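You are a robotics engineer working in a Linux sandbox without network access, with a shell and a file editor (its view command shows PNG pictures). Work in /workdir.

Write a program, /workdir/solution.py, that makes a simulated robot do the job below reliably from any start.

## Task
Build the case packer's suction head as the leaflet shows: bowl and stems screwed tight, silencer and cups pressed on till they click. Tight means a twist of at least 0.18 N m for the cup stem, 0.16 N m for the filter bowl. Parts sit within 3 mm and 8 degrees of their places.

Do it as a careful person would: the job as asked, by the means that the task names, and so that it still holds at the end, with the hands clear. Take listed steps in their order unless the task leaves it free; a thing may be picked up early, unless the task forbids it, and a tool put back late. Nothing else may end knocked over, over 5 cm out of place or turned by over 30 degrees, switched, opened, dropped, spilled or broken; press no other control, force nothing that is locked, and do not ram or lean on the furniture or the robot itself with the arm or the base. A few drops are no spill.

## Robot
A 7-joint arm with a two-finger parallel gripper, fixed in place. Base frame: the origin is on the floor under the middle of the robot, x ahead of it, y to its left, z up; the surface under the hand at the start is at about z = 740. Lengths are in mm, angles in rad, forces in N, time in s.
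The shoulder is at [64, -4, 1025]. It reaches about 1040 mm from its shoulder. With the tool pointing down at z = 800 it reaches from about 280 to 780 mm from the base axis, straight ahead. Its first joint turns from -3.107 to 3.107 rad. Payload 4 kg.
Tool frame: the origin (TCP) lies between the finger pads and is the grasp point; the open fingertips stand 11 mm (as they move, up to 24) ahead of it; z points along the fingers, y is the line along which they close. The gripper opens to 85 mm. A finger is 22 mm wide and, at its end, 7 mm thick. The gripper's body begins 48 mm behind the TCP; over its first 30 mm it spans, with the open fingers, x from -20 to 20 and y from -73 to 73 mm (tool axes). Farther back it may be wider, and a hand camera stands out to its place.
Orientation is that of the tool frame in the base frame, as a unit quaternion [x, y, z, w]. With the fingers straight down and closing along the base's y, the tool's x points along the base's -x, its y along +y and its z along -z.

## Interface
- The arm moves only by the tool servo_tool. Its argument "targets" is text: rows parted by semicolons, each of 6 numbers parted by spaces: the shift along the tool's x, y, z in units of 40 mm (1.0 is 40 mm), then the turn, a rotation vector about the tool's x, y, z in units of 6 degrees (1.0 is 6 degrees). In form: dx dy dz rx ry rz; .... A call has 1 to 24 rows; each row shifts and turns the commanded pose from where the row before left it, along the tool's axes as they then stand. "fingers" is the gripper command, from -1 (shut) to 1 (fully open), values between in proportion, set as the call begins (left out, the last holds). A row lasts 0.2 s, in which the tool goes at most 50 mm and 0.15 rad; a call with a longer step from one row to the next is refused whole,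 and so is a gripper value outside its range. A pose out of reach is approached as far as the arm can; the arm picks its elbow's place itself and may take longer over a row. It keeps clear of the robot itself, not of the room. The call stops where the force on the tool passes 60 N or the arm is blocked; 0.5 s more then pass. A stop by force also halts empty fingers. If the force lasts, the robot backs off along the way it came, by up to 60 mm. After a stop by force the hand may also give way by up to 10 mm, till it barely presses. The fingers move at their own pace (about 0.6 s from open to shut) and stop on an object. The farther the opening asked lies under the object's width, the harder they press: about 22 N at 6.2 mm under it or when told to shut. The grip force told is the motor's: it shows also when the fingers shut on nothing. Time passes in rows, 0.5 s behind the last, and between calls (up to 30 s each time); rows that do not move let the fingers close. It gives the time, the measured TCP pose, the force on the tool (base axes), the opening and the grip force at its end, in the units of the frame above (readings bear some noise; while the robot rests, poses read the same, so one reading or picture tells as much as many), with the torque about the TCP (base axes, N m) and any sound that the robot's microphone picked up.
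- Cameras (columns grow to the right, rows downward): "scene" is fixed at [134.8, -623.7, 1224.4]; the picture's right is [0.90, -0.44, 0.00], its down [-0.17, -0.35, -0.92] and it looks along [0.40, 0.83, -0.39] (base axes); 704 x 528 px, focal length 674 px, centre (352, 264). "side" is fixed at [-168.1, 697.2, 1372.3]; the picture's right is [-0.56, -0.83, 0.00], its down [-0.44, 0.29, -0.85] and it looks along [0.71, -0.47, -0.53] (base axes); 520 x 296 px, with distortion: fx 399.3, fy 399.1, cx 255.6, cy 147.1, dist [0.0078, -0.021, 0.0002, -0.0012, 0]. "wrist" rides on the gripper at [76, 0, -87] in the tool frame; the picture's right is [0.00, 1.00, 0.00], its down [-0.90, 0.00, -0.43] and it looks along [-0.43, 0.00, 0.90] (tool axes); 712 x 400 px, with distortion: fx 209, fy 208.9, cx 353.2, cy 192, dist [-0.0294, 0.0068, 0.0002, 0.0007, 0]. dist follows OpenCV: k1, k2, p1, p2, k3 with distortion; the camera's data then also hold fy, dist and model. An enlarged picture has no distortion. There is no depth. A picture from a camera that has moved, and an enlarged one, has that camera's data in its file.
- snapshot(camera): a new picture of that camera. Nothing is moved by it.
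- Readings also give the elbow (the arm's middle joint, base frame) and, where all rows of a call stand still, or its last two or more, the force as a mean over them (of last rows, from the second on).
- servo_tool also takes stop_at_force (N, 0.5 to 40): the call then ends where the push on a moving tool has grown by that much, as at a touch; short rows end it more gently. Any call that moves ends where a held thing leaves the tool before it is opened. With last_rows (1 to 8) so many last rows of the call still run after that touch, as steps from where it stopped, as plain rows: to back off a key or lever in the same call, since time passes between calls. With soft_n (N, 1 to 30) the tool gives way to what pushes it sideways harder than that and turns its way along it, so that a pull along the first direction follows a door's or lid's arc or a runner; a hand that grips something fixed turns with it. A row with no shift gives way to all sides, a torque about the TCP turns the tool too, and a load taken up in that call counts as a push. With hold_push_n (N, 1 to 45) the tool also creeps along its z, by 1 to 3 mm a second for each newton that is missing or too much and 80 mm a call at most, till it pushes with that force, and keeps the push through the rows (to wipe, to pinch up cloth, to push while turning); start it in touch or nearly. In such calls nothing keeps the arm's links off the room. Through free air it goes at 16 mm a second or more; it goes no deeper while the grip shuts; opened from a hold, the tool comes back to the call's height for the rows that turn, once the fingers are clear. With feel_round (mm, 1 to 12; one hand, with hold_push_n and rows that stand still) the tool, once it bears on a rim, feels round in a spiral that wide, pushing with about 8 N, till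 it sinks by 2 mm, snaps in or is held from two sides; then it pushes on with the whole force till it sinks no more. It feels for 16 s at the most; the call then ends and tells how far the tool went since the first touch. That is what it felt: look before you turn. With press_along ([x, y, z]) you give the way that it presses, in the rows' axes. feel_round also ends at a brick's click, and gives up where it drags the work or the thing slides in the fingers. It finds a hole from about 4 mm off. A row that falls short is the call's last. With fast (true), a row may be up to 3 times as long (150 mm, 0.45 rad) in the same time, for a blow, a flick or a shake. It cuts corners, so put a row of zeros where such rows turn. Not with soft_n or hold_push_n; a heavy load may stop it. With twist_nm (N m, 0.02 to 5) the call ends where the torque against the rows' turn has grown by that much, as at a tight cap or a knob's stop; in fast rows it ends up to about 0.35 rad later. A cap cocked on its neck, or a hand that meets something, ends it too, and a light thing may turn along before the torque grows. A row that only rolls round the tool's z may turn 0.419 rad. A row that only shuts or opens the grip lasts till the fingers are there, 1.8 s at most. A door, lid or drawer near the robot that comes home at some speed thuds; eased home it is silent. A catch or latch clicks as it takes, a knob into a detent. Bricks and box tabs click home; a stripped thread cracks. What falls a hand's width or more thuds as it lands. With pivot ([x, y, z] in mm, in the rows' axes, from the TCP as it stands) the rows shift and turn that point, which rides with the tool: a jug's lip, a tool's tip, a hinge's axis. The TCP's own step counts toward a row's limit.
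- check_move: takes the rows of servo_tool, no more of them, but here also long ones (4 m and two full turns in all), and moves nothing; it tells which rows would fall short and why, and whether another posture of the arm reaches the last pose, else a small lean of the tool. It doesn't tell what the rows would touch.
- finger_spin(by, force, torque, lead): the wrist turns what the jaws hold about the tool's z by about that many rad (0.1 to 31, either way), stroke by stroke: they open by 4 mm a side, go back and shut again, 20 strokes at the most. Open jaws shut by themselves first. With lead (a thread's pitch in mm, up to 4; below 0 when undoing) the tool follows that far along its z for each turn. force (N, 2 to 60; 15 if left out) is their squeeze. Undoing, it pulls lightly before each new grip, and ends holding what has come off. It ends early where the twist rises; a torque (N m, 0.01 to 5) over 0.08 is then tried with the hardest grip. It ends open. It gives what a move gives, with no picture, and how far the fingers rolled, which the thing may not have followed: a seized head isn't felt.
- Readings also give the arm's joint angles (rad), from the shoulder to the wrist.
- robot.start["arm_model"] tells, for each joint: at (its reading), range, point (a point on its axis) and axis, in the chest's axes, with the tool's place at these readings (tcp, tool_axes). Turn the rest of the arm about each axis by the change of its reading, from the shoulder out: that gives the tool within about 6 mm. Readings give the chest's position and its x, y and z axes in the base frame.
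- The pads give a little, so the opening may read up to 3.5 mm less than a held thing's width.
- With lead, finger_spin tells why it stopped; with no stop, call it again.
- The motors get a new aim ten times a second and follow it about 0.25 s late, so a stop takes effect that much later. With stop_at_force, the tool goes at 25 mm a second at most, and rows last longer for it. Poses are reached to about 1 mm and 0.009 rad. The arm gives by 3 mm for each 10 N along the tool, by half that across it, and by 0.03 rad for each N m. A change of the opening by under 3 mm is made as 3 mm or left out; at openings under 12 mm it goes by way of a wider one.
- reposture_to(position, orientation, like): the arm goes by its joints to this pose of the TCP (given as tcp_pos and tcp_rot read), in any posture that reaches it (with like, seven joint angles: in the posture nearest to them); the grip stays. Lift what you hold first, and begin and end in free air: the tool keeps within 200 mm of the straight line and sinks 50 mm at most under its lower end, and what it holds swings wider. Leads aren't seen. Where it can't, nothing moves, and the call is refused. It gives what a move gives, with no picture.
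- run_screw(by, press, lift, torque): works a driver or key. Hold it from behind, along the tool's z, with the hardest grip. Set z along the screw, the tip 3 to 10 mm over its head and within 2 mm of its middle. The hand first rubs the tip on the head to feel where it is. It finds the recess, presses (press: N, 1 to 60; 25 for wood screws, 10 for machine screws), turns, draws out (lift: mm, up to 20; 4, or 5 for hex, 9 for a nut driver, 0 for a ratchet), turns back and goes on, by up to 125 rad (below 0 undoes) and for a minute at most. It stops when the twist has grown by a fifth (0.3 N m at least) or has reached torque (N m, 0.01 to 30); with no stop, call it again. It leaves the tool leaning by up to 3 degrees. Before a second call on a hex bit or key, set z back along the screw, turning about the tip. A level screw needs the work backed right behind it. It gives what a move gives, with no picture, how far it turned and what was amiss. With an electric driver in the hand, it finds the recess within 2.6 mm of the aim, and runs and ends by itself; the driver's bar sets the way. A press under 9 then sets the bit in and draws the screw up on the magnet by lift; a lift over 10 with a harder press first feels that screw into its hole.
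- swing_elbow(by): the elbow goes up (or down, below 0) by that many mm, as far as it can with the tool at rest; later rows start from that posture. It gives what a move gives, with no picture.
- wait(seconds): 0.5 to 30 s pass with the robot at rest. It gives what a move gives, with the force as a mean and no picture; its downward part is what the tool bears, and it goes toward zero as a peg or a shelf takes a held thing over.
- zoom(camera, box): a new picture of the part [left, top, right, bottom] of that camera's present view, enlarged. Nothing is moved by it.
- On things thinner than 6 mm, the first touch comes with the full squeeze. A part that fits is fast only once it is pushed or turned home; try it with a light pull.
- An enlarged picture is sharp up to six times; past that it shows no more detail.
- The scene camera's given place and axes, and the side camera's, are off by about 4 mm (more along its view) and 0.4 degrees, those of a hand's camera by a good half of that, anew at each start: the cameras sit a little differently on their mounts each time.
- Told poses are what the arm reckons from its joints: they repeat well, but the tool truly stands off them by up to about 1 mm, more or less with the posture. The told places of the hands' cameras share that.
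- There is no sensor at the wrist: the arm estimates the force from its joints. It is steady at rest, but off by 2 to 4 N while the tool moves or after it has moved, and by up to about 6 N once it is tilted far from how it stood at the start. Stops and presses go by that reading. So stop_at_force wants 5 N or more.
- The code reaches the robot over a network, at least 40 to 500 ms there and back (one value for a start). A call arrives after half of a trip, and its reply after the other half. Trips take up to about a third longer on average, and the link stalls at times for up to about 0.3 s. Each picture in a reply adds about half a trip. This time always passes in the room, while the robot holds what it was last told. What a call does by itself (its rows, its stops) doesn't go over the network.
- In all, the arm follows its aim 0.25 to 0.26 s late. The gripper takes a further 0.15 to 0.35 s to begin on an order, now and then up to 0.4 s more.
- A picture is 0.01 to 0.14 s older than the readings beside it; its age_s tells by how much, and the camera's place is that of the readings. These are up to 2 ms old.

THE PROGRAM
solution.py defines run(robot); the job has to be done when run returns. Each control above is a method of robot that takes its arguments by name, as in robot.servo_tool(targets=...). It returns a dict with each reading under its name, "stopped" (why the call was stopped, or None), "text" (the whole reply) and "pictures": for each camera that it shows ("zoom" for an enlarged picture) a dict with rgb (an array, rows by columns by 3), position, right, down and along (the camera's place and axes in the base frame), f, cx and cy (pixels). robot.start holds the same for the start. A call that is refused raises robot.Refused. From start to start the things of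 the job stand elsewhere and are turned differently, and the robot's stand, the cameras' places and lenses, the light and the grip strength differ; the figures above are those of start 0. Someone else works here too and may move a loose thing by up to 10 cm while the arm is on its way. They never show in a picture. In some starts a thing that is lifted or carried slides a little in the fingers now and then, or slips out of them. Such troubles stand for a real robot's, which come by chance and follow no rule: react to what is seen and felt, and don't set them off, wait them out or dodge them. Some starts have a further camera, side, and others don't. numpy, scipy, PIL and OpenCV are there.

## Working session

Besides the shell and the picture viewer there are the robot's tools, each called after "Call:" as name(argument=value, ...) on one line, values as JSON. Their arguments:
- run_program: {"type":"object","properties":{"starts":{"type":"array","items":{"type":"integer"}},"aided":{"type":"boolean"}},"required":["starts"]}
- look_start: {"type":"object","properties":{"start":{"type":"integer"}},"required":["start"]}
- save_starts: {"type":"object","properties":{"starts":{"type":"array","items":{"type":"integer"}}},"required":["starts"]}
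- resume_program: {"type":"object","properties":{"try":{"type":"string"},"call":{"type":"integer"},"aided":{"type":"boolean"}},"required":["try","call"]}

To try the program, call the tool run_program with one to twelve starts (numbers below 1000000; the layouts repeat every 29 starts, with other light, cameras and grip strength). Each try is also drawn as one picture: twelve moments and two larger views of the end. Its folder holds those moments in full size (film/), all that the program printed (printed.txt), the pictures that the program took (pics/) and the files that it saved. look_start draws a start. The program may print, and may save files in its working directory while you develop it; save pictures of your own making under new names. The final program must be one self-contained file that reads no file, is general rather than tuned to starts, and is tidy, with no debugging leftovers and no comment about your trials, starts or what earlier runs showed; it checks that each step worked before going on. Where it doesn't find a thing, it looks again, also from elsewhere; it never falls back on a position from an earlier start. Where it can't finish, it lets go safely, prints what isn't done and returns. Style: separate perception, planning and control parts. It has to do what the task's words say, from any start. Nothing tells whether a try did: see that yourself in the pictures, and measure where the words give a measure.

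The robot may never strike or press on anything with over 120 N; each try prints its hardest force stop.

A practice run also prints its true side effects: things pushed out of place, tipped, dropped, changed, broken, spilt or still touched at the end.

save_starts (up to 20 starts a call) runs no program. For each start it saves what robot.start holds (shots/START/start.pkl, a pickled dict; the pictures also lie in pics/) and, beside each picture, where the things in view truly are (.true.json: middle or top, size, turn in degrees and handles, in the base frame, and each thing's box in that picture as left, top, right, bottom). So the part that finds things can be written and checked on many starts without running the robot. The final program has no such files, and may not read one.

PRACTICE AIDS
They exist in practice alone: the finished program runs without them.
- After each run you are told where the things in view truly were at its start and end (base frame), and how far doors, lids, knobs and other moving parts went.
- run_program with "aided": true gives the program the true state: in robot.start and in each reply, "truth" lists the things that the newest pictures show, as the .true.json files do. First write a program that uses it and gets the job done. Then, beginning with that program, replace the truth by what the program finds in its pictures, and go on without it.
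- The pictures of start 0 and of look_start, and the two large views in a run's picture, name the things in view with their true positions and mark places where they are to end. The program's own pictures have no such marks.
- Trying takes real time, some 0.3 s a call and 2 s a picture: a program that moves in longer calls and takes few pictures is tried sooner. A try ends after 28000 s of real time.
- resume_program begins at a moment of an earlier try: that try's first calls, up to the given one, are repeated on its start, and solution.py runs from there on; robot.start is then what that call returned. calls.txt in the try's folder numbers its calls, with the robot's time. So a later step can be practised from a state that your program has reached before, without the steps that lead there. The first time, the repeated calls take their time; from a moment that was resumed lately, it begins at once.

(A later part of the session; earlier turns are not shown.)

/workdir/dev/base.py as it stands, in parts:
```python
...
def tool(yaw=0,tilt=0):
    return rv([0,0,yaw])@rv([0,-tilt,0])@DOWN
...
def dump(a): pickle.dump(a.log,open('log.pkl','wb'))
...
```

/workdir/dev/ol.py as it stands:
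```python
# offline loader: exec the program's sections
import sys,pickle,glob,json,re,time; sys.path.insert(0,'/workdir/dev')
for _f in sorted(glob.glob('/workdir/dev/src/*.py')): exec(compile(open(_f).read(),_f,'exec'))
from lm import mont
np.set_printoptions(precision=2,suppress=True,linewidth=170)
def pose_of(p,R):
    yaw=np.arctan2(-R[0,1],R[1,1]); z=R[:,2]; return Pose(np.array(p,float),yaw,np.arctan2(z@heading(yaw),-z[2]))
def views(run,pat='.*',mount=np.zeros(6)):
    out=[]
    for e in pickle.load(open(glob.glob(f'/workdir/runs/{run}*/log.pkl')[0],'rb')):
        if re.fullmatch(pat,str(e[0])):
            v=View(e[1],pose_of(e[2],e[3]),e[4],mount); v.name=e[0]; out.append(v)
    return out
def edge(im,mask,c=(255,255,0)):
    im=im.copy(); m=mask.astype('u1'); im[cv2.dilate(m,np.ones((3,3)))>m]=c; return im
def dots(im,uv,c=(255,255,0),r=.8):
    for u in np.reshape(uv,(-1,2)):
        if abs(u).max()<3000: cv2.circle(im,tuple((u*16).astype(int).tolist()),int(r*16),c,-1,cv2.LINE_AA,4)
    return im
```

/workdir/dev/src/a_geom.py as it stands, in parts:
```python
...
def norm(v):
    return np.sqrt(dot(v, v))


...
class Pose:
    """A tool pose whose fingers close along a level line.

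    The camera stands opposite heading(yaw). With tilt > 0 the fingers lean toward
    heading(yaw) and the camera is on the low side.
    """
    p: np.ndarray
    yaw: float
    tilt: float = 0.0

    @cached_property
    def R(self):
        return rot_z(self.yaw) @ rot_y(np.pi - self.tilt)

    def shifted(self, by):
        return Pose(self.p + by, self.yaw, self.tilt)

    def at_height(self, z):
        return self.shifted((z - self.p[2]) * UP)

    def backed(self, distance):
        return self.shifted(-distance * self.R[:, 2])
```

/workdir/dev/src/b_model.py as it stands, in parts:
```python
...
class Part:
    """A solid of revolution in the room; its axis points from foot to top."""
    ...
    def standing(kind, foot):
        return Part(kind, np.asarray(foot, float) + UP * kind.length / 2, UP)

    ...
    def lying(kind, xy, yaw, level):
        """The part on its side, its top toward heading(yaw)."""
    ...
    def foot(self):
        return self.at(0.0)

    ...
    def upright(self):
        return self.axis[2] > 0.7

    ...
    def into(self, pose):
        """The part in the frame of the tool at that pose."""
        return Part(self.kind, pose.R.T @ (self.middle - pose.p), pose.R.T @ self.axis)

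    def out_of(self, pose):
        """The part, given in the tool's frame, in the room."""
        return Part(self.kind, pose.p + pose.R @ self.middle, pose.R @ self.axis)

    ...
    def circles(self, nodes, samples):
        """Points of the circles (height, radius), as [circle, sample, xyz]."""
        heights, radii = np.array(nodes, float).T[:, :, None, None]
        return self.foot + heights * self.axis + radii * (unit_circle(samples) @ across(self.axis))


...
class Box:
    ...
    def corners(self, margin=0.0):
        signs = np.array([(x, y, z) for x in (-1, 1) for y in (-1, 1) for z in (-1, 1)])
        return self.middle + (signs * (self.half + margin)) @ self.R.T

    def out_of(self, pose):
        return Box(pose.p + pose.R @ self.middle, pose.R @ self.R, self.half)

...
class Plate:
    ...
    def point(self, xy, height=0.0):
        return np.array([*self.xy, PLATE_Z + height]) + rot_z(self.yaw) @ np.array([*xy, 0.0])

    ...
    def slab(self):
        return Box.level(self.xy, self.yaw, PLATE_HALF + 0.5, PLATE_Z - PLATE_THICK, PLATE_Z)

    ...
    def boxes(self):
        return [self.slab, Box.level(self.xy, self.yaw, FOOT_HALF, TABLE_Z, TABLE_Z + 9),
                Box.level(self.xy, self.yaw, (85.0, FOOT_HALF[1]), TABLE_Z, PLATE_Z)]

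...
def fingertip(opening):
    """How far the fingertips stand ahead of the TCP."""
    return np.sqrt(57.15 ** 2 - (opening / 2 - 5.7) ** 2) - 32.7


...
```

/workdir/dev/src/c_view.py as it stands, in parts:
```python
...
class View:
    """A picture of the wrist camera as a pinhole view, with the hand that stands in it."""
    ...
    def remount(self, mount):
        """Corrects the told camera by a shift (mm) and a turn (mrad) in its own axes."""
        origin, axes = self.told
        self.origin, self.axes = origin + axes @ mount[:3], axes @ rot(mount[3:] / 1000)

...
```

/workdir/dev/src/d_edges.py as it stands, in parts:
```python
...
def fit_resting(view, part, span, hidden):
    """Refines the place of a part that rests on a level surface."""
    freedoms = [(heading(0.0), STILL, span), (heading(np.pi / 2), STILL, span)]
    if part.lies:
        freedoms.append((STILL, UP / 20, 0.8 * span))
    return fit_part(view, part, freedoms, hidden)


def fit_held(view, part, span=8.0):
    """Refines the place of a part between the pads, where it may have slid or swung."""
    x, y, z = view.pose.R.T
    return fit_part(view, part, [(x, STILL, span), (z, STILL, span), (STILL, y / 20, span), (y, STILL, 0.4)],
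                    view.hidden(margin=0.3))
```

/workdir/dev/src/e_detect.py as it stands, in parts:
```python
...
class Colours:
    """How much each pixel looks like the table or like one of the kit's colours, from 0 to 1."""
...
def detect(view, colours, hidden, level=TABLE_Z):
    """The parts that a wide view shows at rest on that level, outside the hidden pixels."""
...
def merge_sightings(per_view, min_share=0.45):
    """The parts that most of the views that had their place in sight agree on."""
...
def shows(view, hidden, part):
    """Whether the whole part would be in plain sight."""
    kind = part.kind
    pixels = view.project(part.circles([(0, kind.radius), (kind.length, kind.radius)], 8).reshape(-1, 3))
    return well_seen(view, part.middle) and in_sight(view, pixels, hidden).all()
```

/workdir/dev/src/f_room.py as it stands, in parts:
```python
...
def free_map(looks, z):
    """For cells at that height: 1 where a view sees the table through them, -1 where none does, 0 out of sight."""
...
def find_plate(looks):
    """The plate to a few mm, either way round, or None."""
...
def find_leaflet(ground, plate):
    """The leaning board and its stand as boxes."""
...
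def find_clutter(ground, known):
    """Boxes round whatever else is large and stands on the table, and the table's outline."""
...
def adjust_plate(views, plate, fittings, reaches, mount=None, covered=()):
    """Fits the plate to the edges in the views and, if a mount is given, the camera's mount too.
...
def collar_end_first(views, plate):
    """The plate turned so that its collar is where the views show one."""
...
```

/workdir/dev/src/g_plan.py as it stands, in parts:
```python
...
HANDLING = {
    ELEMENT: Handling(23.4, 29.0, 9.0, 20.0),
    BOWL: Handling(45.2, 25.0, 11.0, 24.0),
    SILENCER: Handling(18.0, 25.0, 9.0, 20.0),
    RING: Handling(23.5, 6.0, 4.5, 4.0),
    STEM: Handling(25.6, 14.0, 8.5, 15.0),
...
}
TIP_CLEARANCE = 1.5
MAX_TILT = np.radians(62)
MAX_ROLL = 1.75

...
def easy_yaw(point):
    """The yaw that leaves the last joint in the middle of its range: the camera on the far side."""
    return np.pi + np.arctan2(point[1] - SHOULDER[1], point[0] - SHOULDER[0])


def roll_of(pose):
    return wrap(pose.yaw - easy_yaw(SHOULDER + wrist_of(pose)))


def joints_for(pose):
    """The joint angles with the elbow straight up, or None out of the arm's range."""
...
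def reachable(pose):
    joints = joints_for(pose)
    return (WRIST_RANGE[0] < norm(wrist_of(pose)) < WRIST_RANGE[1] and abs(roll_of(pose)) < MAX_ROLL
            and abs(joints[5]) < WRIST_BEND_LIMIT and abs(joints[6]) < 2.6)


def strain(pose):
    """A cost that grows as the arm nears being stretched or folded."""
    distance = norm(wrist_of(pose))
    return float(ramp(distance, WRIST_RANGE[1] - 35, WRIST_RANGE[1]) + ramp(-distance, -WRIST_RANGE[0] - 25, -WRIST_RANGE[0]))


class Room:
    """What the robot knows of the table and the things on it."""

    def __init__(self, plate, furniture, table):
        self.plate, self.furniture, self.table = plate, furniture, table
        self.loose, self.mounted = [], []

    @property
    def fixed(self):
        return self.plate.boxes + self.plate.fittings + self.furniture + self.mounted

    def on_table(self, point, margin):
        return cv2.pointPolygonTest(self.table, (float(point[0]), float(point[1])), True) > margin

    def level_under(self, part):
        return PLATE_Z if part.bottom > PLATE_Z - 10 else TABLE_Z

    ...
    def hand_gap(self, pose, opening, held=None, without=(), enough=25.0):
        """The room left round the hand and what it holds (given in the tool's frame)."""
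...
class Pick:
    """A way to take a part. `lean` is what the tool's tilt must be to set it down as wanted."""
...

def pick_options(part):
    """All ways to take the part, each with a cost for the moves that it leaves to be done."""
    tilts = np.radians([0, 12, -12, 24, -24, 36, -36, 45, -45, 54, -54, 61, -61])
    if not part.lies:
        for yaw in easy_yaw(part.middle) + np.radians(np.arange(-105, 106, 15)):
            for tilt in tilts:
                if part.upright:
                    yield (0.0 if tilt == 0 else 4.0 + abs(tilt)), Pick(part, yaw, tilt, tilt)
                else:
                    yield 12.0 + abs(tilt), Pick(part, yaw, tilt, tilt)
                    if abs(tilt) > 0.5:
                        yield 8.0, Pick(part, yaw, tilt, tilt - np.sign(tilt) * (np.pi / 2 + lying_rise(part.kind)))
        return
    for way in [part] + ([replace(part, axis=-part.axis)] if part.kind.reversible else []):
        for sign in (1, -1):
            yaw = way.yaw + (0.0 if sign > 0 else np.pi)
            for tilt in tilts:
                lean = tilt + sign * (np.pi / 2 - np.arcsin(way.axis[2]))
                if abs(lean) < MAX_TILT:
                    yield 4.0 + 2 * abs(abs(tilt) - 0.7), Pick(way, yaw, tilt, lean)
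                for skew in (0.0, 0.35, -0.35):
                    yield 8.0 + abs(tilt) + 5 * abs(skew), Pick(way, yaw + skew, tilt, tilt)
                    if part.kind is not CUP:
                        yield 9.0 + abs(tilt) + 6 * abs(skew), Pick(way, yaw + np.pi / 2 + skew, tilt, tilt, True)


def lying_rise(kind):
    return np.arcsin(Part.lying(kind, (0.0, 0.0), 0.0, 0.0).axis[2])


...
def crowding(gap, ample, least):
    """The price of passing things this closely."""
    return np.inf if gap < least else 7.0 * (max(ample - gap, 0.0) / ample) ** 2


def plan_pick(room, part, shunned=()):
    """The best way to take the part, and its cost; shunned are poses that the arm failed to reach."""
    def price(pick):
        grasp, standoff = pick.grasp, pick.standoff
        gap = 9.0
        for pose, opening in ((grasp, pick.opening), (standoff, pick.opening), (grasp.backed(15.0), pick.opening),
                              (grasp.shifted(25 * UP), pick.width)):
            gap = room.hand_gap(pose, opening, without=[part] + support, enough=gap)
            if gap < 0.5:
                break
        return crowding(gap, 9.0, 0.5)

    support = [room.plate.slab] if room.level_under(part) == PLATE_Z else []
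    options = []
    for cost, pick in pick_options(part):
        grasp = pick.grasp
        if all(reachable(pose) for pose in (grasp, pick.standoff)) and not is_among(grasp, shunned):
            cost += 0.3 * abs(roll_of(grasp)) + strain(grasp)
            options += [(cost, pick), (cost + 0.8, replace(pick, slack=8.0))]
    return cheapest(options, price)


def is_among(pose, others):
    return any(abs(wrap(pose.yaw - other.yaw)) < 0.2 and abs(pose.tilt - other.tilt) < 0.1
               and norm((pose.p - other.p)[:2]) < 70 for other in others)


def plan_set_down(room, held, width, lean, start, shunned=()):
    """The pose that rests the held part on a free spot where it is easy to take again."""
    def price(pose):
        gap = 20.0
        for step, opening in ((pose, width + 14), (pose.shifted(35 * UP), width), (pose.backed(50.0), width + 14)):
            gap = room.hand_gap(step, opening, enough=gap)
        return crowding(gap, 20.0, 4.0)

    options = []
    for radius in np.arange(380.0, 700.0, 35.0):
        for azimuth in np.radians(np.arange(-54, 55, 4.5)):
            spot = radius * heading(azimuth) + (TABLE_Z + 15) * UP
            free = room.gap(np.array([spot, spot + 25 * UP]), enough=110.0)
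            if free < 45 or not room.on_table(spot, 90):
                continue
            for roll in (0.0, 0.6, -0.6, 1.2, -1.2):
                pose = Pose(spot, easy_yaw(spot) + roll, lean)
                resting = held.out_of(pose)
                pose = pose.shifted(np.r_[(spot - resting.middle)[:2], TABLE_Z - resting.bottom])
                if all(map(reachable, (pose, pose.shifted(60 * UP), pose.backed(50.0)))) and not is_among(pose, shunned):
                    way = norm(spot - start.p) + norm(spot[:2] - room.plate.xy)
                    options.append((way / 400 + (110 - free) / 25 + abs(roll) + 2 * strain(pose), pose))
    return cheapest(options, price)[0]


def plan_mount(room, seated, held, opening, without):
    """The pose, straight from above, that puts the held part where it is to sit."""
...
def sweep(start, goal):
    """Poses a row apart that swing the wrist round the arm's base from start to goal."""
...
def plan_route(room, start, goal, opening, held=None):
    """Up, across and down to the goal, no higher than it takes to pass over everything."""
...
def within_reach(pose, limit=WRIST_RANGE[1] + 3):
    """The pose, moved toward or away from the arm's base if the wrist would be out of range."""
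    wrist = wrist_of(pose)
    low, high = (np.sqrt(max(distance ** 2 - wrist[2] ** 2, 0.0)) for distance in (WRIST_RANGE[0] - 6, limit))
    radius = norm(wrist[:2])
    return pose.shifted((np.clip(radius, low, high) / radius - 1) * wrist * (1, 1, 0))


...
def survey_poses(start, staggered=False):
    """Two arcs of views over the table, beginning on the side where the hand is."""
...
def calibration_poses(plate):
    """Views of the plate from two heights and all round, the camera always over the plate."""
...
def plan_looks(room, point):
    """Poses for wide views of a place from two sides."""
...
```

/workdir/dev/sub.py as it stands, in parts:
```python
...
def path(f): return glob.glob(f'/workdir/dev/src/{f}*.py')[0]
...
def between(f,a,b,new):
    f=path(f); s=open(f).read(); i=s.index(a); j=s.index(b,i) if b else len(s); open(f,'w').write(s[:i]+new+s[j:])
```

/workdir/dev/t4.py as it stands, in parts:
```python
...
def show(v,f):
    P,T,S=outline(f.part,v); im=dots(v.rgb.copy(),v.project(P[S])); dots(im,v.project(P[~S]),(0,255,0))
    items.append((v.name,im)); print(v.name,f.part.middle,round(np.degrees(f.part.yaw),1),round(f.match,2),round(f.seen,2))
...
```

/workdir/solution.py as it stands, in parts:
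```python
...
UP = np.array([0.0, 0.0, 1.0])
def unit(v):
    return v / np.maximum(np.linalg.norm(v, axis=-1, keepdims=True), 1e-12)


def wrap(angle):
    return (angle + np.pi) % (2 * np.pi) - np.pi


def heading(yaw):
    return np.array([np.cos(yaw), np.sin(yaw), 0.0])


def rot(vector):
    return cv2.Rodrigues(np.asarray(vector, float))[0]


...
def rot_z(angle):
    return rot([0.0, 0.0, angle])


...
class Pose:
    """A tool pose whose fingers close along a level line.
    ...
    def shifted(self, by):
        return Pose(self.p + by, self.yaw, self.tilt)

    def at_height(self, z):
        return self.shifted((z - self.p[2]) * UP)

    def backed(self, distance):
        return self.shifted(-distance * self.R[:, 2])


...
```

```bash
cd /workdir; python3 - <<'EOF'
import sys; sys.path.insert(0,'dev'); from sub import *
sub('g','MAX_TILT = np.radians(62)\n','LEAN_RANGE = np.radians([-62, 42])\n')
between('g','def pick_options','def lying_rise','''def pick_options(part):
    """All ways to take the part, each with a cost for the moves that it leaves to be done."""
    tilts = np.radians([0, 12, -12, 24, -24, 32, -36, 40, -45, -54, -61])
    options = []
    if part.lies:
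        for way in [part] + ([replace(part, axis=-part.axis)] if part.kind.reversible else []):
            for sign, yaw in ((1, way.yaw), (-1, way.yaw + np.pi)):
                for tilt in tilts:
                    lean = tilt + sign * (np.pi / 2 - np.arcsin(way.axis[2]))
                    options.append((MOVE + abs(tilt) + abs(lean) ** 2 - 1.2, Pick(way, yaw, tilt, lean)))
                    for skew in (0.0, 0.35, -0.35):
                        cost = 2 * MOVE + abs(tilt) + 5 * abs(skew)
                        options.append((cost, Pick(way, yaw + skew, tilt, tilt)))
                        if part.kind is not CUP:
                            options.append((cost + 1, Pick(way, yaw + np.pi / 2 + skew, tilt, tilt, endwise=True)))
    else:
        for yaw in easy_yaw(part.middle) + np.radians(np.arange(-105, 106, 15)):
            for tilt in tilts:
                if part.upright:
                    options.append((0.0 if tilt == 0 else MOVE + abs(tilt), Pick(part, yaw, tilt, tilt)))
                else:
                    lean = tilt - np.sign(tilt) * (np.pi / 2 + lying_rise(part.kind))
                    options.append((3 * MOVE + abs(tilt), Pick(part, yaw, tilt, tilt)))
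                    options += [(2 * MOVE, Pick(part, yaw, tilt, lean))] if tilt else []
    return [(cost, pick) for cost, pick in options if LEAN_RANGE[0] < pick.lean < LEAN_RANGE[1]]


''')
sub('g','TIP_CLEARANCE = 1.5\n','TIP_CLEARANCE = 1.5\nMOVE = 4.0      # the cost of setting a part down and taking it anew\n')
sub('g','def plan_pick(room, part, shunned=()):','def plan_pick(room, part, shunned=(), dearest=np.inf):')
sub('g','''        grasp = pick.grasp
        if all(reachable(pose) for pose in (grasp, pick.standoff)) and not is_among(grasp, shunned):
            cost += 0.3 * abs(roll_of(grasp)) + strain(grasp)
''','''        if cost < dearest and reachable(pick.grasp) and reachable(pick.standoff) and not is_among(pick.grasp, shunned):
            cost += 0.3 * abs(roll_of(pick.grasp)) + strain(pick.grasp)
''')
sub('g','''    @property
    def grasp''','''    @cached_property
    def grasp''')
sub('g','''    @property
    def standoff''','''    @cached_property
    def standoff''')
sub('g','''        return crowding(gap, 20.0, 4.0)

''','''        resting = held.out_of(pose)
        if gap < 4.0 or resting.upright:
            return crowding(gap, 20.0, 4.0)
        moves_left = 1 if resting.lies else 2
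        return crowding(gap, 20.0, 4.0) + plan_pick(room, resting, shunned, (moves_left + 0.9) * MOVE)[1] - moves_left * MOVE

''')
sub('g','(0.0, 0.6, -0.6, 1.2, -1.2):','(0.0, 0.55, -0.55, 1.1, -1.1, 1.6, -1.6):')
sub('g','+ abs(roll) + 2 * strain(pose)','+ 0.6 * abs(roll) + 2 * strain(pose)')
EOF
cat > dev/src/h_arm.py <<'EOF'
# ======================================================================================
# Control
# ======================================================================================


class Setback(Exception):
    """A step did not work out, but may be tried again."""


class Lost(Setback):
    """The part left the fingers."""


class OutOfReach(Setback):
    """The arm did not get to a pose."""


class Arm:
    """Moves the arm and the fingers and takes pictures."""

    ROW_SHIFT, ROW_TURN, ROWS_PER_CALL = 48.0, 0.146, 24

    def __init__(self, robot):
        self.robot = robot
        self.reply = robot.start
        self.mount = np.zeros(6)
        self.sounds = []
        self.holding = False
        wide = View(robot.start["pictures"]["wrist"], self.pose, self.opening)
        self.lens, self.picture_size = wide.K, wide.size
        self.camera_axes = self.pose.R.T @ wide.axes

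    def call(self, tool, **arguments):
        try:
            reply = getattr(self.robot, tool)(**arguments)
        except self.robot.Refused as refusal:
            raise OutOfReach(str(refusal)) from refusal
        if "tcp_pos" in reply:
            self.reply = reply
        if reply.get("heard"):
            self.sounds.append(str(reply["heard"]))
        return reply

    @property
    def R(self):
        return Rotation.from_quat(self.reply["tcp_rot"]).as_matrix()

    @property
    def pose(self):
        R = self.R
        yaw = np.arctan2(-R[0, 1], R[1, 1])
        return Pose(np.array(self.reply["tcp_pos"], float), yaw, np.arctan2(R[:, 2] @ heading(yaw), -R[2, 2]))

    @property
    def opening(self):
        return float(self.reply["grip_width"])

    def miss(self, pose):
        """How far the tool is from the pose, in mm and in rad."""
        return norm(pose.p - self.pose.p), Rotation.from_matrix(self.R.T @ pose.R).magnitude()

    def run_rows(self, rows, **options):
        """Runs rows of shifts (mm) and turns (rad); returns why it stopped early, if it did."""
        units = np.repeat([40.0, np.radians(6)], 3)
        for first in range(0, len(rows), self.ROWS_PER_CALL):
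            text = "; ".join(" ".join(f"{value:.5f}" for value in row / units)
                             for row in rows[first:first + self.ROWS_PER_CALL])
            stopped = self.call("servo_tool", targets=text, **options)["stopped"]
            if stopped and "left the tool" in stopped and self.holding:
                self.holding = False
                raise Lost("the part left the fingers")
            if stopped:
                return stopped
        return None

    def follow(self, poses, step=ROW_SHIFT, **options):
        p, R, rows = self.pose.p, self.R, []
        for pose in poses:
            shift, turn = pose.p - p, Rotation.from_matrix(R.T @ pose.R).as_rotvec()
            if norm(shift) > 0.5 or norm(turn) > 0.005 or pose is poses[-1]:
                count = int(max(norm(shift) / step, norm(turn) / self.ROW_TURN)) + 1
                rows += [np.r_[shift @ R @ rot(turn * i / count), turn] / count for i in range(count)]
                p, R = pose.p, pose.R
        return self.run_rows(rows, **options)

    def go(self, pose, tolerance=3.0, **options):
        """Goes straight to the pose and corrects what is left."""
        for _ in range(4):
            distance, angle = self.miss(pose)
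            if distance < tolerance and angle < 0.006 + 0.005 * tolerance and not options:
                return
            self.follow([pose], **options)
            options = {}
        if self.miss(pose)[0] > tolerance + 1.5 or self.miss(pose)[1] > 0.04:
            raise OutOfReach("the arm did not get to a pose")

    def travel(self, route, tolerance=3.0, **options):
        stopped = self.follow(route, **options)
        if self.miss(route[-1])[0] > 20 or self.miss(route[-1])[1] > 0.15:
            raise OutOfReach(stopped or "the arm did not get to a pose")
        self.go(route[-1], tolerance)

    def feel_to(self, pose, force=6.0, step=1.6):
        """Creeps to the pose; tells whether it touched something on the way."""
        return self.follow([pose], step, stop_at_force=force) is not None

    def grip(self, opening):
        self.run_rows([np.zeros(6)], fingers=finger_command(opening))

    def release(self, opening):
        self.holding = False
        self.grip(opening)

    def press(self, force, seconds, **options):
        """Pushes along the fingers with that force."""
        self.run_rows([np.zeros(6)] * round(seconds / 0.2), hold_push_n=force, **options)

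    def spin(self, by, pitch, torque):
        """Screws in; returns how far the fingers rolled and whether the twist stopped them."""
        self.holding = False
        reply = self.call("finger_spin", by=by, force=20, torque=torque, lead=pitch)
        return reply, "rose to the torque" in reply["text"]

    def untwist(self):
        """Puts the elbow back up where the wrist's joints have wound toward their limits."""
        pose, joints = self.pose, np.array(self.reply["joint angles"])
        wanted = joints_for(pose)
        if wanted is not None and np.abs(joints - wanted).max() > 0.5:
            self.call("reposture_to", position=pose.p.tolist(), like=np.clip(wanted, -3.0, 3.0).tolist(),
                      orientation=Rotation.from_matrix(pose.R).as_quat().tolist())

    def wait(self, seconds):
        self.call("wait", seconds=seconds)

    def look(self):
        picture = self.call("snapshot", camera="wrist")["pictures"]["wrist"]
        return View(picture, self.pose, self.opening, self.mount)

    def look_at(self, points):
        """An enlarged view that takes in the points."""
        pose = self.pose
        local = ((points - pose.p) @ pose.R - CAMERA_IN_TOOL) @ self.camera_axes
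        pixels = local[:, :2] / np.maximum(local[:, 2:], 10.0) * self.lens[0, 0] + self.lens[:2, 2]
        low, high = np.clip(pixels.min(0), 0, self.picture_size), np.clip(pixels.max(0), 0, self.picture_size)
        half = self.picture_size / 2 * np.clip(((high - low + 8) / self.picture_size).max(), 1 / 6, 0.98)
        centre = np.clip((low + high) / 2, half, self.picture_size - half)
        box = [int(round(value)) for value in (*(centre - half), *(centre + half))]
        picture = self.call("zoom", camera="wrist", box=box)["pictures"]["zoom"]
        return View(picture, self.pose, self.opening, self.mount)


def finger_command(opening):
    return float(np.clip(2 * opening / WIDE_OPEN - 1, -1, 1))


EOF
cat > dev/src/i_job.py <<'EOF'
# ======================================================================================
# The job
# ======================================================================================


@dataclass(frozen=True)
class Step:
    """One part to be mounted. Heights are those of its foot over the plate."""
    kind: Kind
    site: tuple
    entry: float        # where it first can meet what takes it
    rest: float         # where it comes to rest by itself
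    seat: float         # where it ends
    pitch: float = 0.0  # of its thread
    clicks: bool = False


STEPS = ([Step(ELEMENT, POST, 20.0, 0.0, 0.0),
          Step(BOWL, POST, 8.0, 6.5, 0.5, pitch=2.0),
          Step(SILENCER, NIPPLE, 20.0, 6.0, 5.0, clicks=True)]
         + [Step(RING, stud, 18.0, 0.0, 0.0) for stud in STUDS]
         + [Step(STEM, stud, 18.0, 14.3, 8.0, pitch=1.5) for stud in STUDS]
         + [Step(STRAINER, stud, 58.0, 49.5, 49.5) for stud in STUDS]
         + [Step(CUP, stud, 58.0, 45.7, 44.5, clicks=True) for stud in STUDS])
TIGHTENING_TORQUE = 0.3
GOOD_MATCH = 0.55


def extent(part, margin):
    """Points that bound the part with a margin."""
    kind = part.kind
    return part.circles([(-margin / 2, kind.radius + margin), (kind.length + margin / 2, kind.radius + margin)],
                        8).reshape(-1, 3)


class Job:
    def __init__(self, robot):
        self.arm = Arm(robot)
        self.room = None
        self.held = None
        self.shunned = []
        self.done = []

    # ---- getting to know the table ---------------------------------------------------

    def survey(self):
        """Finds the plate, the furniture and the parts, and calibrates the camera on the plate."""
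        looks, plate = [], None
        for staggered in (False, True):
            for pose in survey_poses(self.arm.pose, staggered):
                self.arm.follow(sweep(self.arm.pose, pose), fingers=1.0)
                view = self.arm.look()
                looks.append((view, Colours(view)))
            plate = find_plate(looks)
            if plate:
                break
        else:
            raise Setback("the plate was not found")
        ground = free_map(looks, TABLE_Z)
        leaflet = find_leaflet(ground, plate)
        clutter, table = find_clutter(ground, plate.boxes + leaflet)
        self.room = Room(plate, leaflet + clutter, table)
        self.calibrate()
        for view, _ in looks:
            view.remount(self.arm.mount)
        self.update_parts(looks)

    def calibrate(self):
        views = []
        for pose in calibration_poses(self.room.plate):
            self.travel(pose, tolerance=10.0)
            views.append(self.arm.look_at(self.room.plate.slab.corners(14.0)))
        plate, mount, _ = adjust_plate(views, self.room.plate, (), (9, 6, 3, 1.5), self.arm.mount)
        plate = collar_end_first(views, plate)
        plate, mount, match = adjust_plate(views, plate, (STUD, COLLAR, PIN), (1.2, 0.8, 0.6), mount)
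        if match < 0.5:
            raise Setback("the plate's edges were not made out")
        self.room.plate, self.arm.mount = plate, mount

    def update_parts(self, looks):
        """Replaces what is known of the loose parts wherever these views show the table."""
        room, per_view = self.room, []
        for view, colours in looks:
            hidden = colours.hand | view.hidden(room.fixed, 3.5)
            per_view.append((view, hidden, [s for s in detect(view, colours, hidden) if room.on_table(s.part.middle, 10)]))
        found = merge_sightings(per_view)
        kept = [part for part in room.loose
                if not any(shows(view, hidden, part) for view, hidden, _ in per_view)
                and all(norm(part.middle - new.middle) > 20 for new in found)]
        room.loose = found + kept

    def look_from(self, poses):
        looks = []
        for pose in poses:
            self.travel(pose, tolerance=10.0, opening=WIDE_OPEN)
            view = self.arm.look()
            looks.append((view, Colours(view)))
        self.update_parts(looks)

    def look_around(self, point):
        self.look_from(plan_looks(self.room, point))

    def choose(self, kind):
        """The easiest part of that kind and the way to take it; searches the table if there is none."""
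        wanted = kind.count - sum(step.kind is kind for step in self.done)
        for staggered in (False, True, None):
            parts = [part for part in self.room.loose if part.kind is kind]
            for candidates in (parts[:wanted], parts[wanted:]):
                plans = [plan_pick(self.room, part, self.shunned) for part in candidates]
                plans = [(cost + norm(pick.part.middle - self.arm.pose.p) / 1000, pick) for pick, cost in plans if pick]
                if plans:
                    return min(plans, key=lambda plan: plan[0])[1]
            if staggered is not None:
                self.look_from(survey_poses(self.arm.pose, staggered))
        raise Setback(f"no {kind.name} was found within reach")

    # ---- moving parts about ----------------------------------------------------------

    def travel(self, goal, tolerance=3.0, opening=None):
        options = {} if opening is None else {"fingers": finger_command(opening)}
        for last_try in (False, True):
            route = plan_route(self.room, self.arm.pose, goal, max(opening or 0.0, self.arm.opening), self.held)
            try:
                return self.arm.travel(route, tolerance, **options)
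            except OutOfReach:
                if last_try:
                    self.shunned.append(goal)
                    raise
                self.arm.go(within_reach(self.arm.pose.at_height(max(self.arm.pose.p[2], 940.0)), 660.0), 15.0)
                self.arm.untwist()

    def inspect(self, part, span):
        """A close look at a resting part; returns it as seen, or None if it is not there."""
        view = self.arm.look_at(extent(part, span + 4))
        hidden = view.hidden(self.room.plate.boxes[:1] * (part.bottom < PLATE_Z - 10) + self.room.mounted, 1.5)
        fit = fit_resting(view, part, span, hidden)
        if not part.kind.reversible:
            other = fit_resting(view, end_for_end(fit.part), 4.0, hidden)
            fit = other if other.match > fit.match + 0.1 else fit
        return fit.part if fit.match > GOOD_MATCH and fit.seen > 0.4 else None

    def fetch(self, kind):
        """Ends with a part of that kind upright in the hand, taken straight from above."""
        for _ in range(12):
            pick = self.choose(kind)
            self.travel(pick.standoff, opening=pick.opening)
            seen = self.inspect(pick.part, 7.0)
            self.room.loose = [part for part in self.room.loose if norm(part.middle - pick.part.middle) > 1]
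            if seen is None:
                self.look_around(pick.part.middle)
                continue
            pick = adapted(self.room, pick, seen)
            if pick is None:
                self.room.loose.insert(0, seen)
                continue
            self.take(pick)
            if pick.ready_to_mount and self.held_well():
                return
            self.set_down(pick.lean)
        raise Setback(f"no {kind.name} could be taken")

    def take(self, pick):
        """Grips the part, lifts it and measures how it sits in the fingers."""
        arm, grasp = self.arm, pick.grasp
        way_in = (grasp.p - arm.pose.p) @ grasp.R[:, 2]
        arm.go(grasp.backed(way_in), 0.7)
        if arm.feel_to(grasp, force=8.0, step=5.0) and arm.miss(grasp)[0] > 2.5:
            arm.go(pick.standoff)
            raise Setback("the fingers met something")
        arm.go(grasp, 0.7)
        arm.grip(HANDLING[pick.part.kind].squeeze)
        held = pick.part.into(arm.pose)
        if not pick.width - 4.5 < arm.opening < pick.width + 3.0:
            arm.release(pick.opening)
            arm.go(pick.standoff)
            raise Setback(f"the fingers did not close on the {pick.part.kind.name}")
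        self.held, arm.holding = centred(held, pick.endwise), True
        arm.follow([within_reach(grasp.shifted(35 * UP))])
        self.measure_held(arm.look_at(extent(self.held.out_of(arm.pose), 7.0)))

    def measure_held(self, view):
        """Updates how the part sits in the fingers."""
        fit = fit_held(view, self.held.out_of(view.pose))
        if fit.match < GOOD_MATCH:
            raise Setback(f"the {self.held.kind.name} was not seen in the fingers")
        self.held = fit.part.into(view.pose)

    def held_well(self):
        return self.held.axis[2] < -np.cos(0.06) and abs(self.held.middle[0]) < 5.0

    def set_down(self, lean):
        """Rests the held part on a free spot of the table and lets go."""
        arm, room = self.arm, self.room
        lean = squared_up(self.held, lean)
        pose = plan_set_down(room, self.held, arm.opening, lean, arm.pose, self.shunned)
        if pose is None:
            raise Setback("there is no free spot on the table")
        self.travel(pose.shifted(22 * UP))
        arm.follow([pose.shifted(5 * UP)], 10.0, stop_at_force=8.0)
        arm.feel_to(pose.shifted(-2.5 * UP), step=1.0)
        self.let_go()

    def let_go(self):
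        """Opens the fingers on a part that rests and draws them clear of it."""
        arm = self.arm
        part, self.held = self.held.out_of(arm.pose), None
        self.room.loose.insert(0, settled(part))
        arm.release(max(arm.opening, 2 * part.kind.radius) + 12)
        held = part.into(arm.pose)
        arm.follow([arm.pose.backed(fingertip(arm.opening) - extent(held, 0.0)[:, 2].min() + 12)], 25.0)

    # ---- mounting --------------------------------------------------------------------

    def mount(self, step):
        """Takes a part to its place and makes it fast."""
        self.fetch(step.kind)
        pose = self.align(step)
        self.insert(step, pose)
        if step.pitch:
            self.screw(step)
        elif step.clicks:
            self.click(step)
        self.confirm(step)

    def seated(self, step):
        return Part.standing(step.kind, self.room.plate.point(step.site, step.seat))

    def underneath(self, step):
        """The fittings and mounted parts at the step's site."""
        site = self.room.plate.point(step.site)
        return [part for part in self.room.plate.fittings + self.room.mounted if norm((part.foot - site)[:2]) < 5]

    def align(self, step):
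        """Holds the part over its place, measures both and returns the tool's pose for the seated part."""
        arm, room, seated, below = self.arm, self.room, self.seated(step), self.underneath(step)
        pose = plan_mount(room, seated, self.held, arm.opening + 10, below)
        if pose is None:
            raise Setback("the place is out of reach")
        top = max(part.at(part.kind.length)[2] for part in below)
        self.travel(pose.shifted((top + 2.0 * step.kind.radius + 16 - seated.foot[2]) * UP), 1.5)
        held = self.held.out_of(arm.pose)
        view = arm.look_at(np.vstack([extent(held, 5.0)] + [extent(part, 14.0) for part in below]))
        self.measure_held(view)
        if not self.held_well():
            raise Setback(f"the {step.kind.name} has slid in the fingers")
        target = seated.foot + site_offset(view, room, below, self.held.out_of(view.pose))
        return pose.shifted(target - self.held.out_of(pose).foot)

    def foot_height(self):
        return self.held.out_of(self.arm.pose).foot[2] - PLATE_Z

    def insert(self, step, pose):
        """Lowers the held part until it rests where it should."""
        arm = self.arm

        def at(height):
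            return pose.shifted((height - step.seat) * UP)

        def is_in():
            return self.foot_height() < step.rest + max(1.5, (step.entry - step.rest) * 0.3)

        top = max(part.at(part.kind.length)[2] for part in self.underneath(step)) - PLATE_Z
        arm.go(at(top + 4), 0.35)
        arm.feel_to(at(step.rest - 2.0))
        if not is_in():
            arm.press(8.0, 1.0, feel_round=3.0)
            if not is_in():
                arm.feel_to(arm.pose.at_height(at(step.rest - 2.0).p[2]))
        if not is_in():
            arm.follow([at(top + 10)], 8.0)
            raise Setback(f"the {step.kind.name} did not go on")

    def screw(self, step):
        """Turns the part until it is down and the twist has risen to the torque."""
        arm = self.arm
        self.held = None
        for _ in range(5):
            reply, tight = arm.spin(31.0, step.pitch, TIGHTENING_TORQUE)
            if tight:
                return
        raise Setback(f"the {step.kind.name} did not come tight")

    def click(self, step):
        """Presses the part on until it clicks."""
        arm = self.arm
        for force in (12.0, 24.0, 34.0):
            arm.press(force, 1.6, soft_n=2.0)
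            if "snap" in " ".join(arm.sounds):
                return
        raise Setback(f"the {step.kind.name} did not click")

    def confirm(self, step):
        """Lets go, draws back and looks whether the part sits at its place."""
        arm, seated = self.arm, self.seated(step)
        self.held = None
        arm.release(2 * step.kind.radius + 9)
        arm.follow([arm.pose.at_height(seated.at(step.kind.length)[2] + 42)], 25.0)
        view = arm.look_at(extent(seated, 8.0))
        fit = fit_standing(view, seated, view.hidden(margin=1.5))
        if fit.match < GOOD_MATCH or norm(fit.part.middle - seated.middle) > 2.5:
            raise Setback(f"the {step.kind.name} is not at its place")
        self.room.mounted.append(seated)

    # ---- the whole job ---------------------------------------------------------------

    def recover(self):
        """After a setback: puts down what is held and looks again where it happened."""
        arm = self.arm
        place = arm.pose.p
        if arm.holding:
            self.set_down(0.0)
        else:
            self.held = None
            arm.wait(1.5)
            self.look_around(place)

    def work_through(self, step):
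        for tries_left in range(7, -1, -1):
            self.arm.sounds.clear()
            try:
                return self.mount(step)
            except Setback as setback:
                print(f"{step.kind.name}: {setback}")
                if not tries_left:
                    raise
            try:
                self.recover()
            except Setback as setback:
                print(f"{step.kind.name}: {setback}")

    def run(self):
        try:
            self.survey()
            for step in STEPS:
                self.work_through(step)
                self.done.append(step)
        except Setback as setback:
            print(f"Stopped: {setback}.")
        self.withdraw()
        undone = [step.kind.name for step in STEPS[len(self.done):]]
        print("Not mounted: " + ", ".join(undone) + "." if undone else "The suction head is built.")

    def withdraw(self):
        try:
            if self.arm.holding:
                self.set_down(0.0)
            self.arm.follow([within_reach(self.arm.pose.at_height(1000.0), 600.0)])
        except Setback as setback:
            print(f"While withdrawing: {setback}.")


def run(robot):
    Job(robot).run()
EOF
cat >> dev/src/d_edges.py <<'EOF'
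def fit_standing(view, part, hidden, span=4.0):
    """Refines the place and the height of a part that stands upright."""
    return fit_part(view, part, [(axis, STILL, span) for axis in np.eye(3)], hidden)


EOF
cat >> dev/src/f_room.py <<'EOF'
def site_offset(view, room, below, held):
    """How far a view shows the parts at a site to be from where they are thought to be."""
    last = below[-1]
    if last.kind in (STEM, STRAINER):
        stem = next(part for part in below if part.kind is STEM)
        fit = fit_resting(view, stem, 2.0, view.hidden([held] + below[below.index(stem) + 1:], 1.0))
        offset, match = fit.part.middle - stem.middle, fit.match
    else:
        plate, _, match = adjust_plate([view], room.plate, (STUD, COLLAR, PIN), (1.2, 0.8, 0.6),
                                       covered=[held] + room.mounted)
        site = rot_z(-room.plate.yaw) @ (last.foot - room.plate.point((0.0, 0.0)))
        offset = plate.point(site[:2]) - room.plate.point(site[:2])
    return offset if match > 0.5 and norm(offset) < 2.0 else STILL


EOF
cat >> dev/src/g_plan.py <<'EOF'
def end_for_end(part):
    """The part at rest in the same place, the other way round."""
    if part.lies:
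        return Part.lying(part.kind, part.middle, part.yaw + np.pi, part.bottom)
    return replace(part, axis=-part.axis)


def settled(part):
    """How a part that is let go on the table will rest."""
    if part.lies:
        return Part.lying(part.kind, part.middle, part.yaw, TABLE_Z)
    return Part(part.kind, np.r_[part.middle[:2], TABLE_Z + part.kind.length / 2], UP if part.upright else -UP)


def centred(held, endwise):
    """The part, in the tool's frame, after the closing pads have centred and squared it."""
    axis = np.array([0.0, np.sign(held.axis[1]), 0.0]) if endwise else unit(held.axis * (1, 0, 1))
    return Part(held.kind, held.middle * (1, 0, 1), axis)


def squared_up(held, lean):
    """The lean nearest to the given one at which the held part would rest as it is let go."""
    pose = Pose(STILL, 0.0, lean)
    now = held.out_of(pose)
    if abs(now.axis[1]) > 0.7:
        return lean
    wanted = settled(now).axis
    return float(np.clip(lean + wrap(np.arctan2(wanted[2], wanted[0]) - np.arctan2(now.axis[2], now.axis[0])),
                         *LEAN_RANGE))


def adapted(room, pick, seen):
    """The pick for the part as a close look shows it, or None if it has to be planned anew."""
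    if seen.axis @ pick.part.axis < 0.9:
        return None
    pick = replace(pick, part=seen, yaw=pick.yaw + (wrap(seen.yaw - pick.part.yaw) if seen.lies else 0.0))
    support = [room.plate.slab] if room.level_under(seen) == PLATE_Z else []
    return pick if room.hand_gap(pick.grasp, pick.opening, without=support) >= 0.5 else None


EOF
cat > dev/dbg.py <<'EOF'

# ---------------- development only ----------------
import pickle, time, traceback
_L=open('log.txt','w'); _PICS=[]; _T0=time.time(); _N=[0]
np.set_printoptions(precision=2,suppress=True,linewidth=200)
def note(*a): print(*a,file=_L); _L.flush()
def _brief(r):
    t=r['text'].split('\n')
    s=' | '.join(l[:150] for l in t if not l.startswith(('elbow','chest','joints allow','tcp_rot','mean','picture','truth')))
    for x,y in (('contact_force','F'),('wrist_torque','T'),('tcp_pos: ',''),('grip_width','w'),('grasp_force','g'),('clock: ',''),('joint angles','q')): s=s.replace(x,y)
    return s
_call=Arm.call
def _logged(self,tool,**k):
    import inspect
    who='<'.join(f.function for f in inspect.stack(0)[1:7] if f.function not in('run_rows','follow','_w','work_through','run','mount','_v'))
    _N[0]+=1
    try: r=_call(self,tool,**k)
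    except Setback as e: note(_N[0],tool,who,'REFUSED',e); raise
    a={x:(round(y,2) if isinstance(y,float) else y) for x,y in k.items() if x not in('targets','camera','like','orientation','position')}
    if 'targets' in k: a['n']=k['targets'].count(';')+1
    if tool in('zoom','snapshot'):
        pic=dict(next(iter(r['pictures'].values()))); pic['rgb']=cv2.imencode('.png',pic['rgb'])[1]
        _PICS.append(dict(name=who,pic=pic,p=self.pose.p,R=self.R,w=self.opening,mount=self.mount.copy(),truth=r.get('truth'),fits=[],n=_N[0]))
        note(_N[0],tool,who,'pic',len(_PICS)-1,r.get('heard') or '')
    else: note(_N[0],tool[:5],who,a,_brief(r))
    return r
Arm.call=_logged
_fit=fit_part
def fit_part(view,part,freedoms,hidden):
    f=_fit(view,part,freedoms,hidden)
    d=f.part.middle-part.middle
    note('   fit',part.kind.name,len(freedoms),'at',f.part.middle,'d_tool',view.pose.R.T@d,'turn %.1f match %.2f seen %.2f'%(np.degrees(np.arccos(np.clip(f.part.axis@part.axis,-1,1))),f.match,f.seen))
    _PICS[-1]['fits'].append((part.kind.name,len(freedoms),part.middle,part.axis,f.part.middle,f.part.axis,f.match))
    return f
def _wrap(owner,name,show):
    g=getattr(owner,name) if owner else globals()[name]
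    def _w(*a,**k):
        t=time.time(); r=g(*a,**k); note('  ',name,show(r,*a),'(%.1fs)'%(time.time()-t)); return r
    setattr(owner,name,_w) if owner else globals().__setitem__(name,_w)
_pt=lambda p:'%s %s %s'%(p.kind.name.split()[-1],p.middle.round(),'up' if p.upright else 'yaw%.0f'%np.degrees(p.yaw) if p.lies else 'INV')
_wrap(None,'adjust_plate',lambda r,*a:(r[0].xy,round(np.degrees(r[0].yaw),2),r[1] if len(a[0])>1 else '',round(r[2],2)))
_wrap(None,'site_offset',lambda r,*a:r)
_wrap(Job,'update_parts',lambda r,s,*a:'; '.join(map(_pt,s.room.loose)))
_wrap(Job,'choose',lambda k,*a:'%s roll %.0f tilt %.0f lean %.0f end %d slack %d'%(_pt(k.part),np.degrees(roll_of(k.grasp)),np.degrees(k.tilt),np.degrees(k.lean),k.endwise,k.slack))
_wrap(Job,'insert',lambda r,s,*a:'foot %.1f'%s.foot_height())
_wrap(Job,'work_through',lambda r,s,st:'DONE %s %s t=%.0f real=%.0f'%(st.kind.name,st.site,s.arm.reply['clock'],time.time()-_T0))
_print=print
def print(*a,**k):
    if 'file' not in k: note('## call',_N[0],*a); a=('[%d]'%_N[0],)+a
    _print(*a,**k)
def run(robot):
    job=Job(robot)
    try: (globals().get('experiment') or Job.run)(job)
    except Exception: print(traceback.format_exc()[-900:])
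    finally:
        pickle.dump(_PICS,open('pics.pkl','wb'))
        if job.room: pickle.dump(dict(plate=(job.room.plate.xy,job.room.plate.yaw),mount=job.arm.mount,furniture=[(b.middle,b.R,b.half) for b in job.room.furniture],table=job.room.table),open('room.pkl','wb'))
        _print('real %.0f s, cpu %.0f s'%(time.time()-_T0,time.process_time()))
EOF
cat > dev/build.sh <<'EOF'
#!/bin/bash
cd /workdir; cat dev/src/*.py "$@" > solution.py; python3 -m py_compile solution.py && python3 -m pyflakes solution.py 2>/dev/null; wc -l solution.py
EOF
chmod +x dev/build.sh; python3 dev/t7.py 012_start1 012_start7
```

```text
012_start1 [True, True, True, True, True, True, True, True, True, True, True, True, True, True, True, True, True, True, True, True, True, True, True, True, True, True, True, True, True, True, True, True]
  stem     [575. 162.] cost 8.3 roll   62 tilt   0 lean   0 end 0 slack 16 gap 25.0 -> [604. 197. 770.] [-0.94 -0.34 -0.04] z 800 n 10 0.7s
  cup      [ 732. -441.] cost 4.4 roll    0 tilt -24 lean -24 end 0 slack 16 gap 25.0 -> [ 445. -323.  786.] [ 0. -0.  1.] z 816 n 9 0.5s
  element  [777. -91.] cost 4.2 roll    0 tilt -12 lean -12 end 0 slack 16 gap 22.4 -> [ 425. -138.  784.] [-0.  0.  1.] z 890 n 11 0.5s
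  cup      [ 678. -334.] cost 0.5 roll    0 tilt   0 lean   0 end 0 slack 16 gap 9.2 0.0s
  stem     [460.  61.] cost 8.1 roll  -28 tilt   0 lean   0 end 0 slack 16 gap 22.6 -> [ 482. -413.  770.] [-0.71  0.7  -0.04] z 860 n 15 1.3s
  silencer [ 571. -524.] cost 4.5 roll  -75 tilt -54 lean  36 end 0 slack 16 gap 16.9 -> [ 433. -316.  774.] [-0. -0.  1.] z 830 n 16 0.5s
  stem     [440. 124.] cost 4.6 roll   42 tilt  40 lean -53 end 0 slack 16 gap 22.5 -> [444. 312. 765.] [0. 0. 1.] z 830 n 15 0.3s
  stem     [511. -11.] cost 8.0 roll    1 tilt   0 lean   0 end 0 slack 16 gap 25.0 -> [ 482. -413.  770.] [-0.71  0.7  -0.04] z 860 n 13 1.4s
012_start7 [True, True, True, True, True, True, True, True, True, True, True, True, True, True, True, True, True, True, True, True, True, True, True, True, True, True, True, True, True, True, True, True]
  ring     [ 772. -211.] cost 4.2 roll    0 tilt -12 lean -12 end 0 slack 16 gap 21.7 -> [ 471. -113.  767.] [-0. -0.  1.] z 860 n 10 0.5s
  ring     [778.   5.] cost 0.9 roll    0 tilt   0 lean   0 end 0 slack 16 gap 20.3 0.1s
  stem     [832. 201.] cost 7.7 roll  -21 tilt -54 lean  39 end 0 slack 16 gap 2.9 -> [483. 116. 768.] [-0. -0.  1.] z 830 n 15 0.5s
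  stem     [704. 227.] cost 4.8 roll   84 tilt  40 lean -53 end 0 slack 16 gap 23.7 -> [518. 441. 765.] [-0.  0.  1.] z 830 n 18 0.4s
  stem     [537. 321.] cost 8.3 roll  -53 tilt   0 lean   0 end 0 slack 16 gap 25.0 -> [513. 374. 770.] [-0.77 -0.64 -0.04] z 800 n 10 0.6s
  strainer [ 746. -167.] cost 0.6 roll   15 tilt   0 lean   0 end 0 slack 16 gap 12.2 0.1s
  stem     [862. 103.] cost 10.7 roll  -60 tilt -36 lean -36 end 0 slack 16 gap 24.8 -> [461. -97. 767.] [ 0.39 -0.92 -0.04] z 860 n 13 0.6s
  silencer [ 674. -626.] cost 9.9 roll   21 tilt -45 lean -45 end 1 slack 16 gap 22.9 -> [ 351. -418.  765.] [-0.39 -0.92 -0.  ] z 830 n 12 0.5s
```

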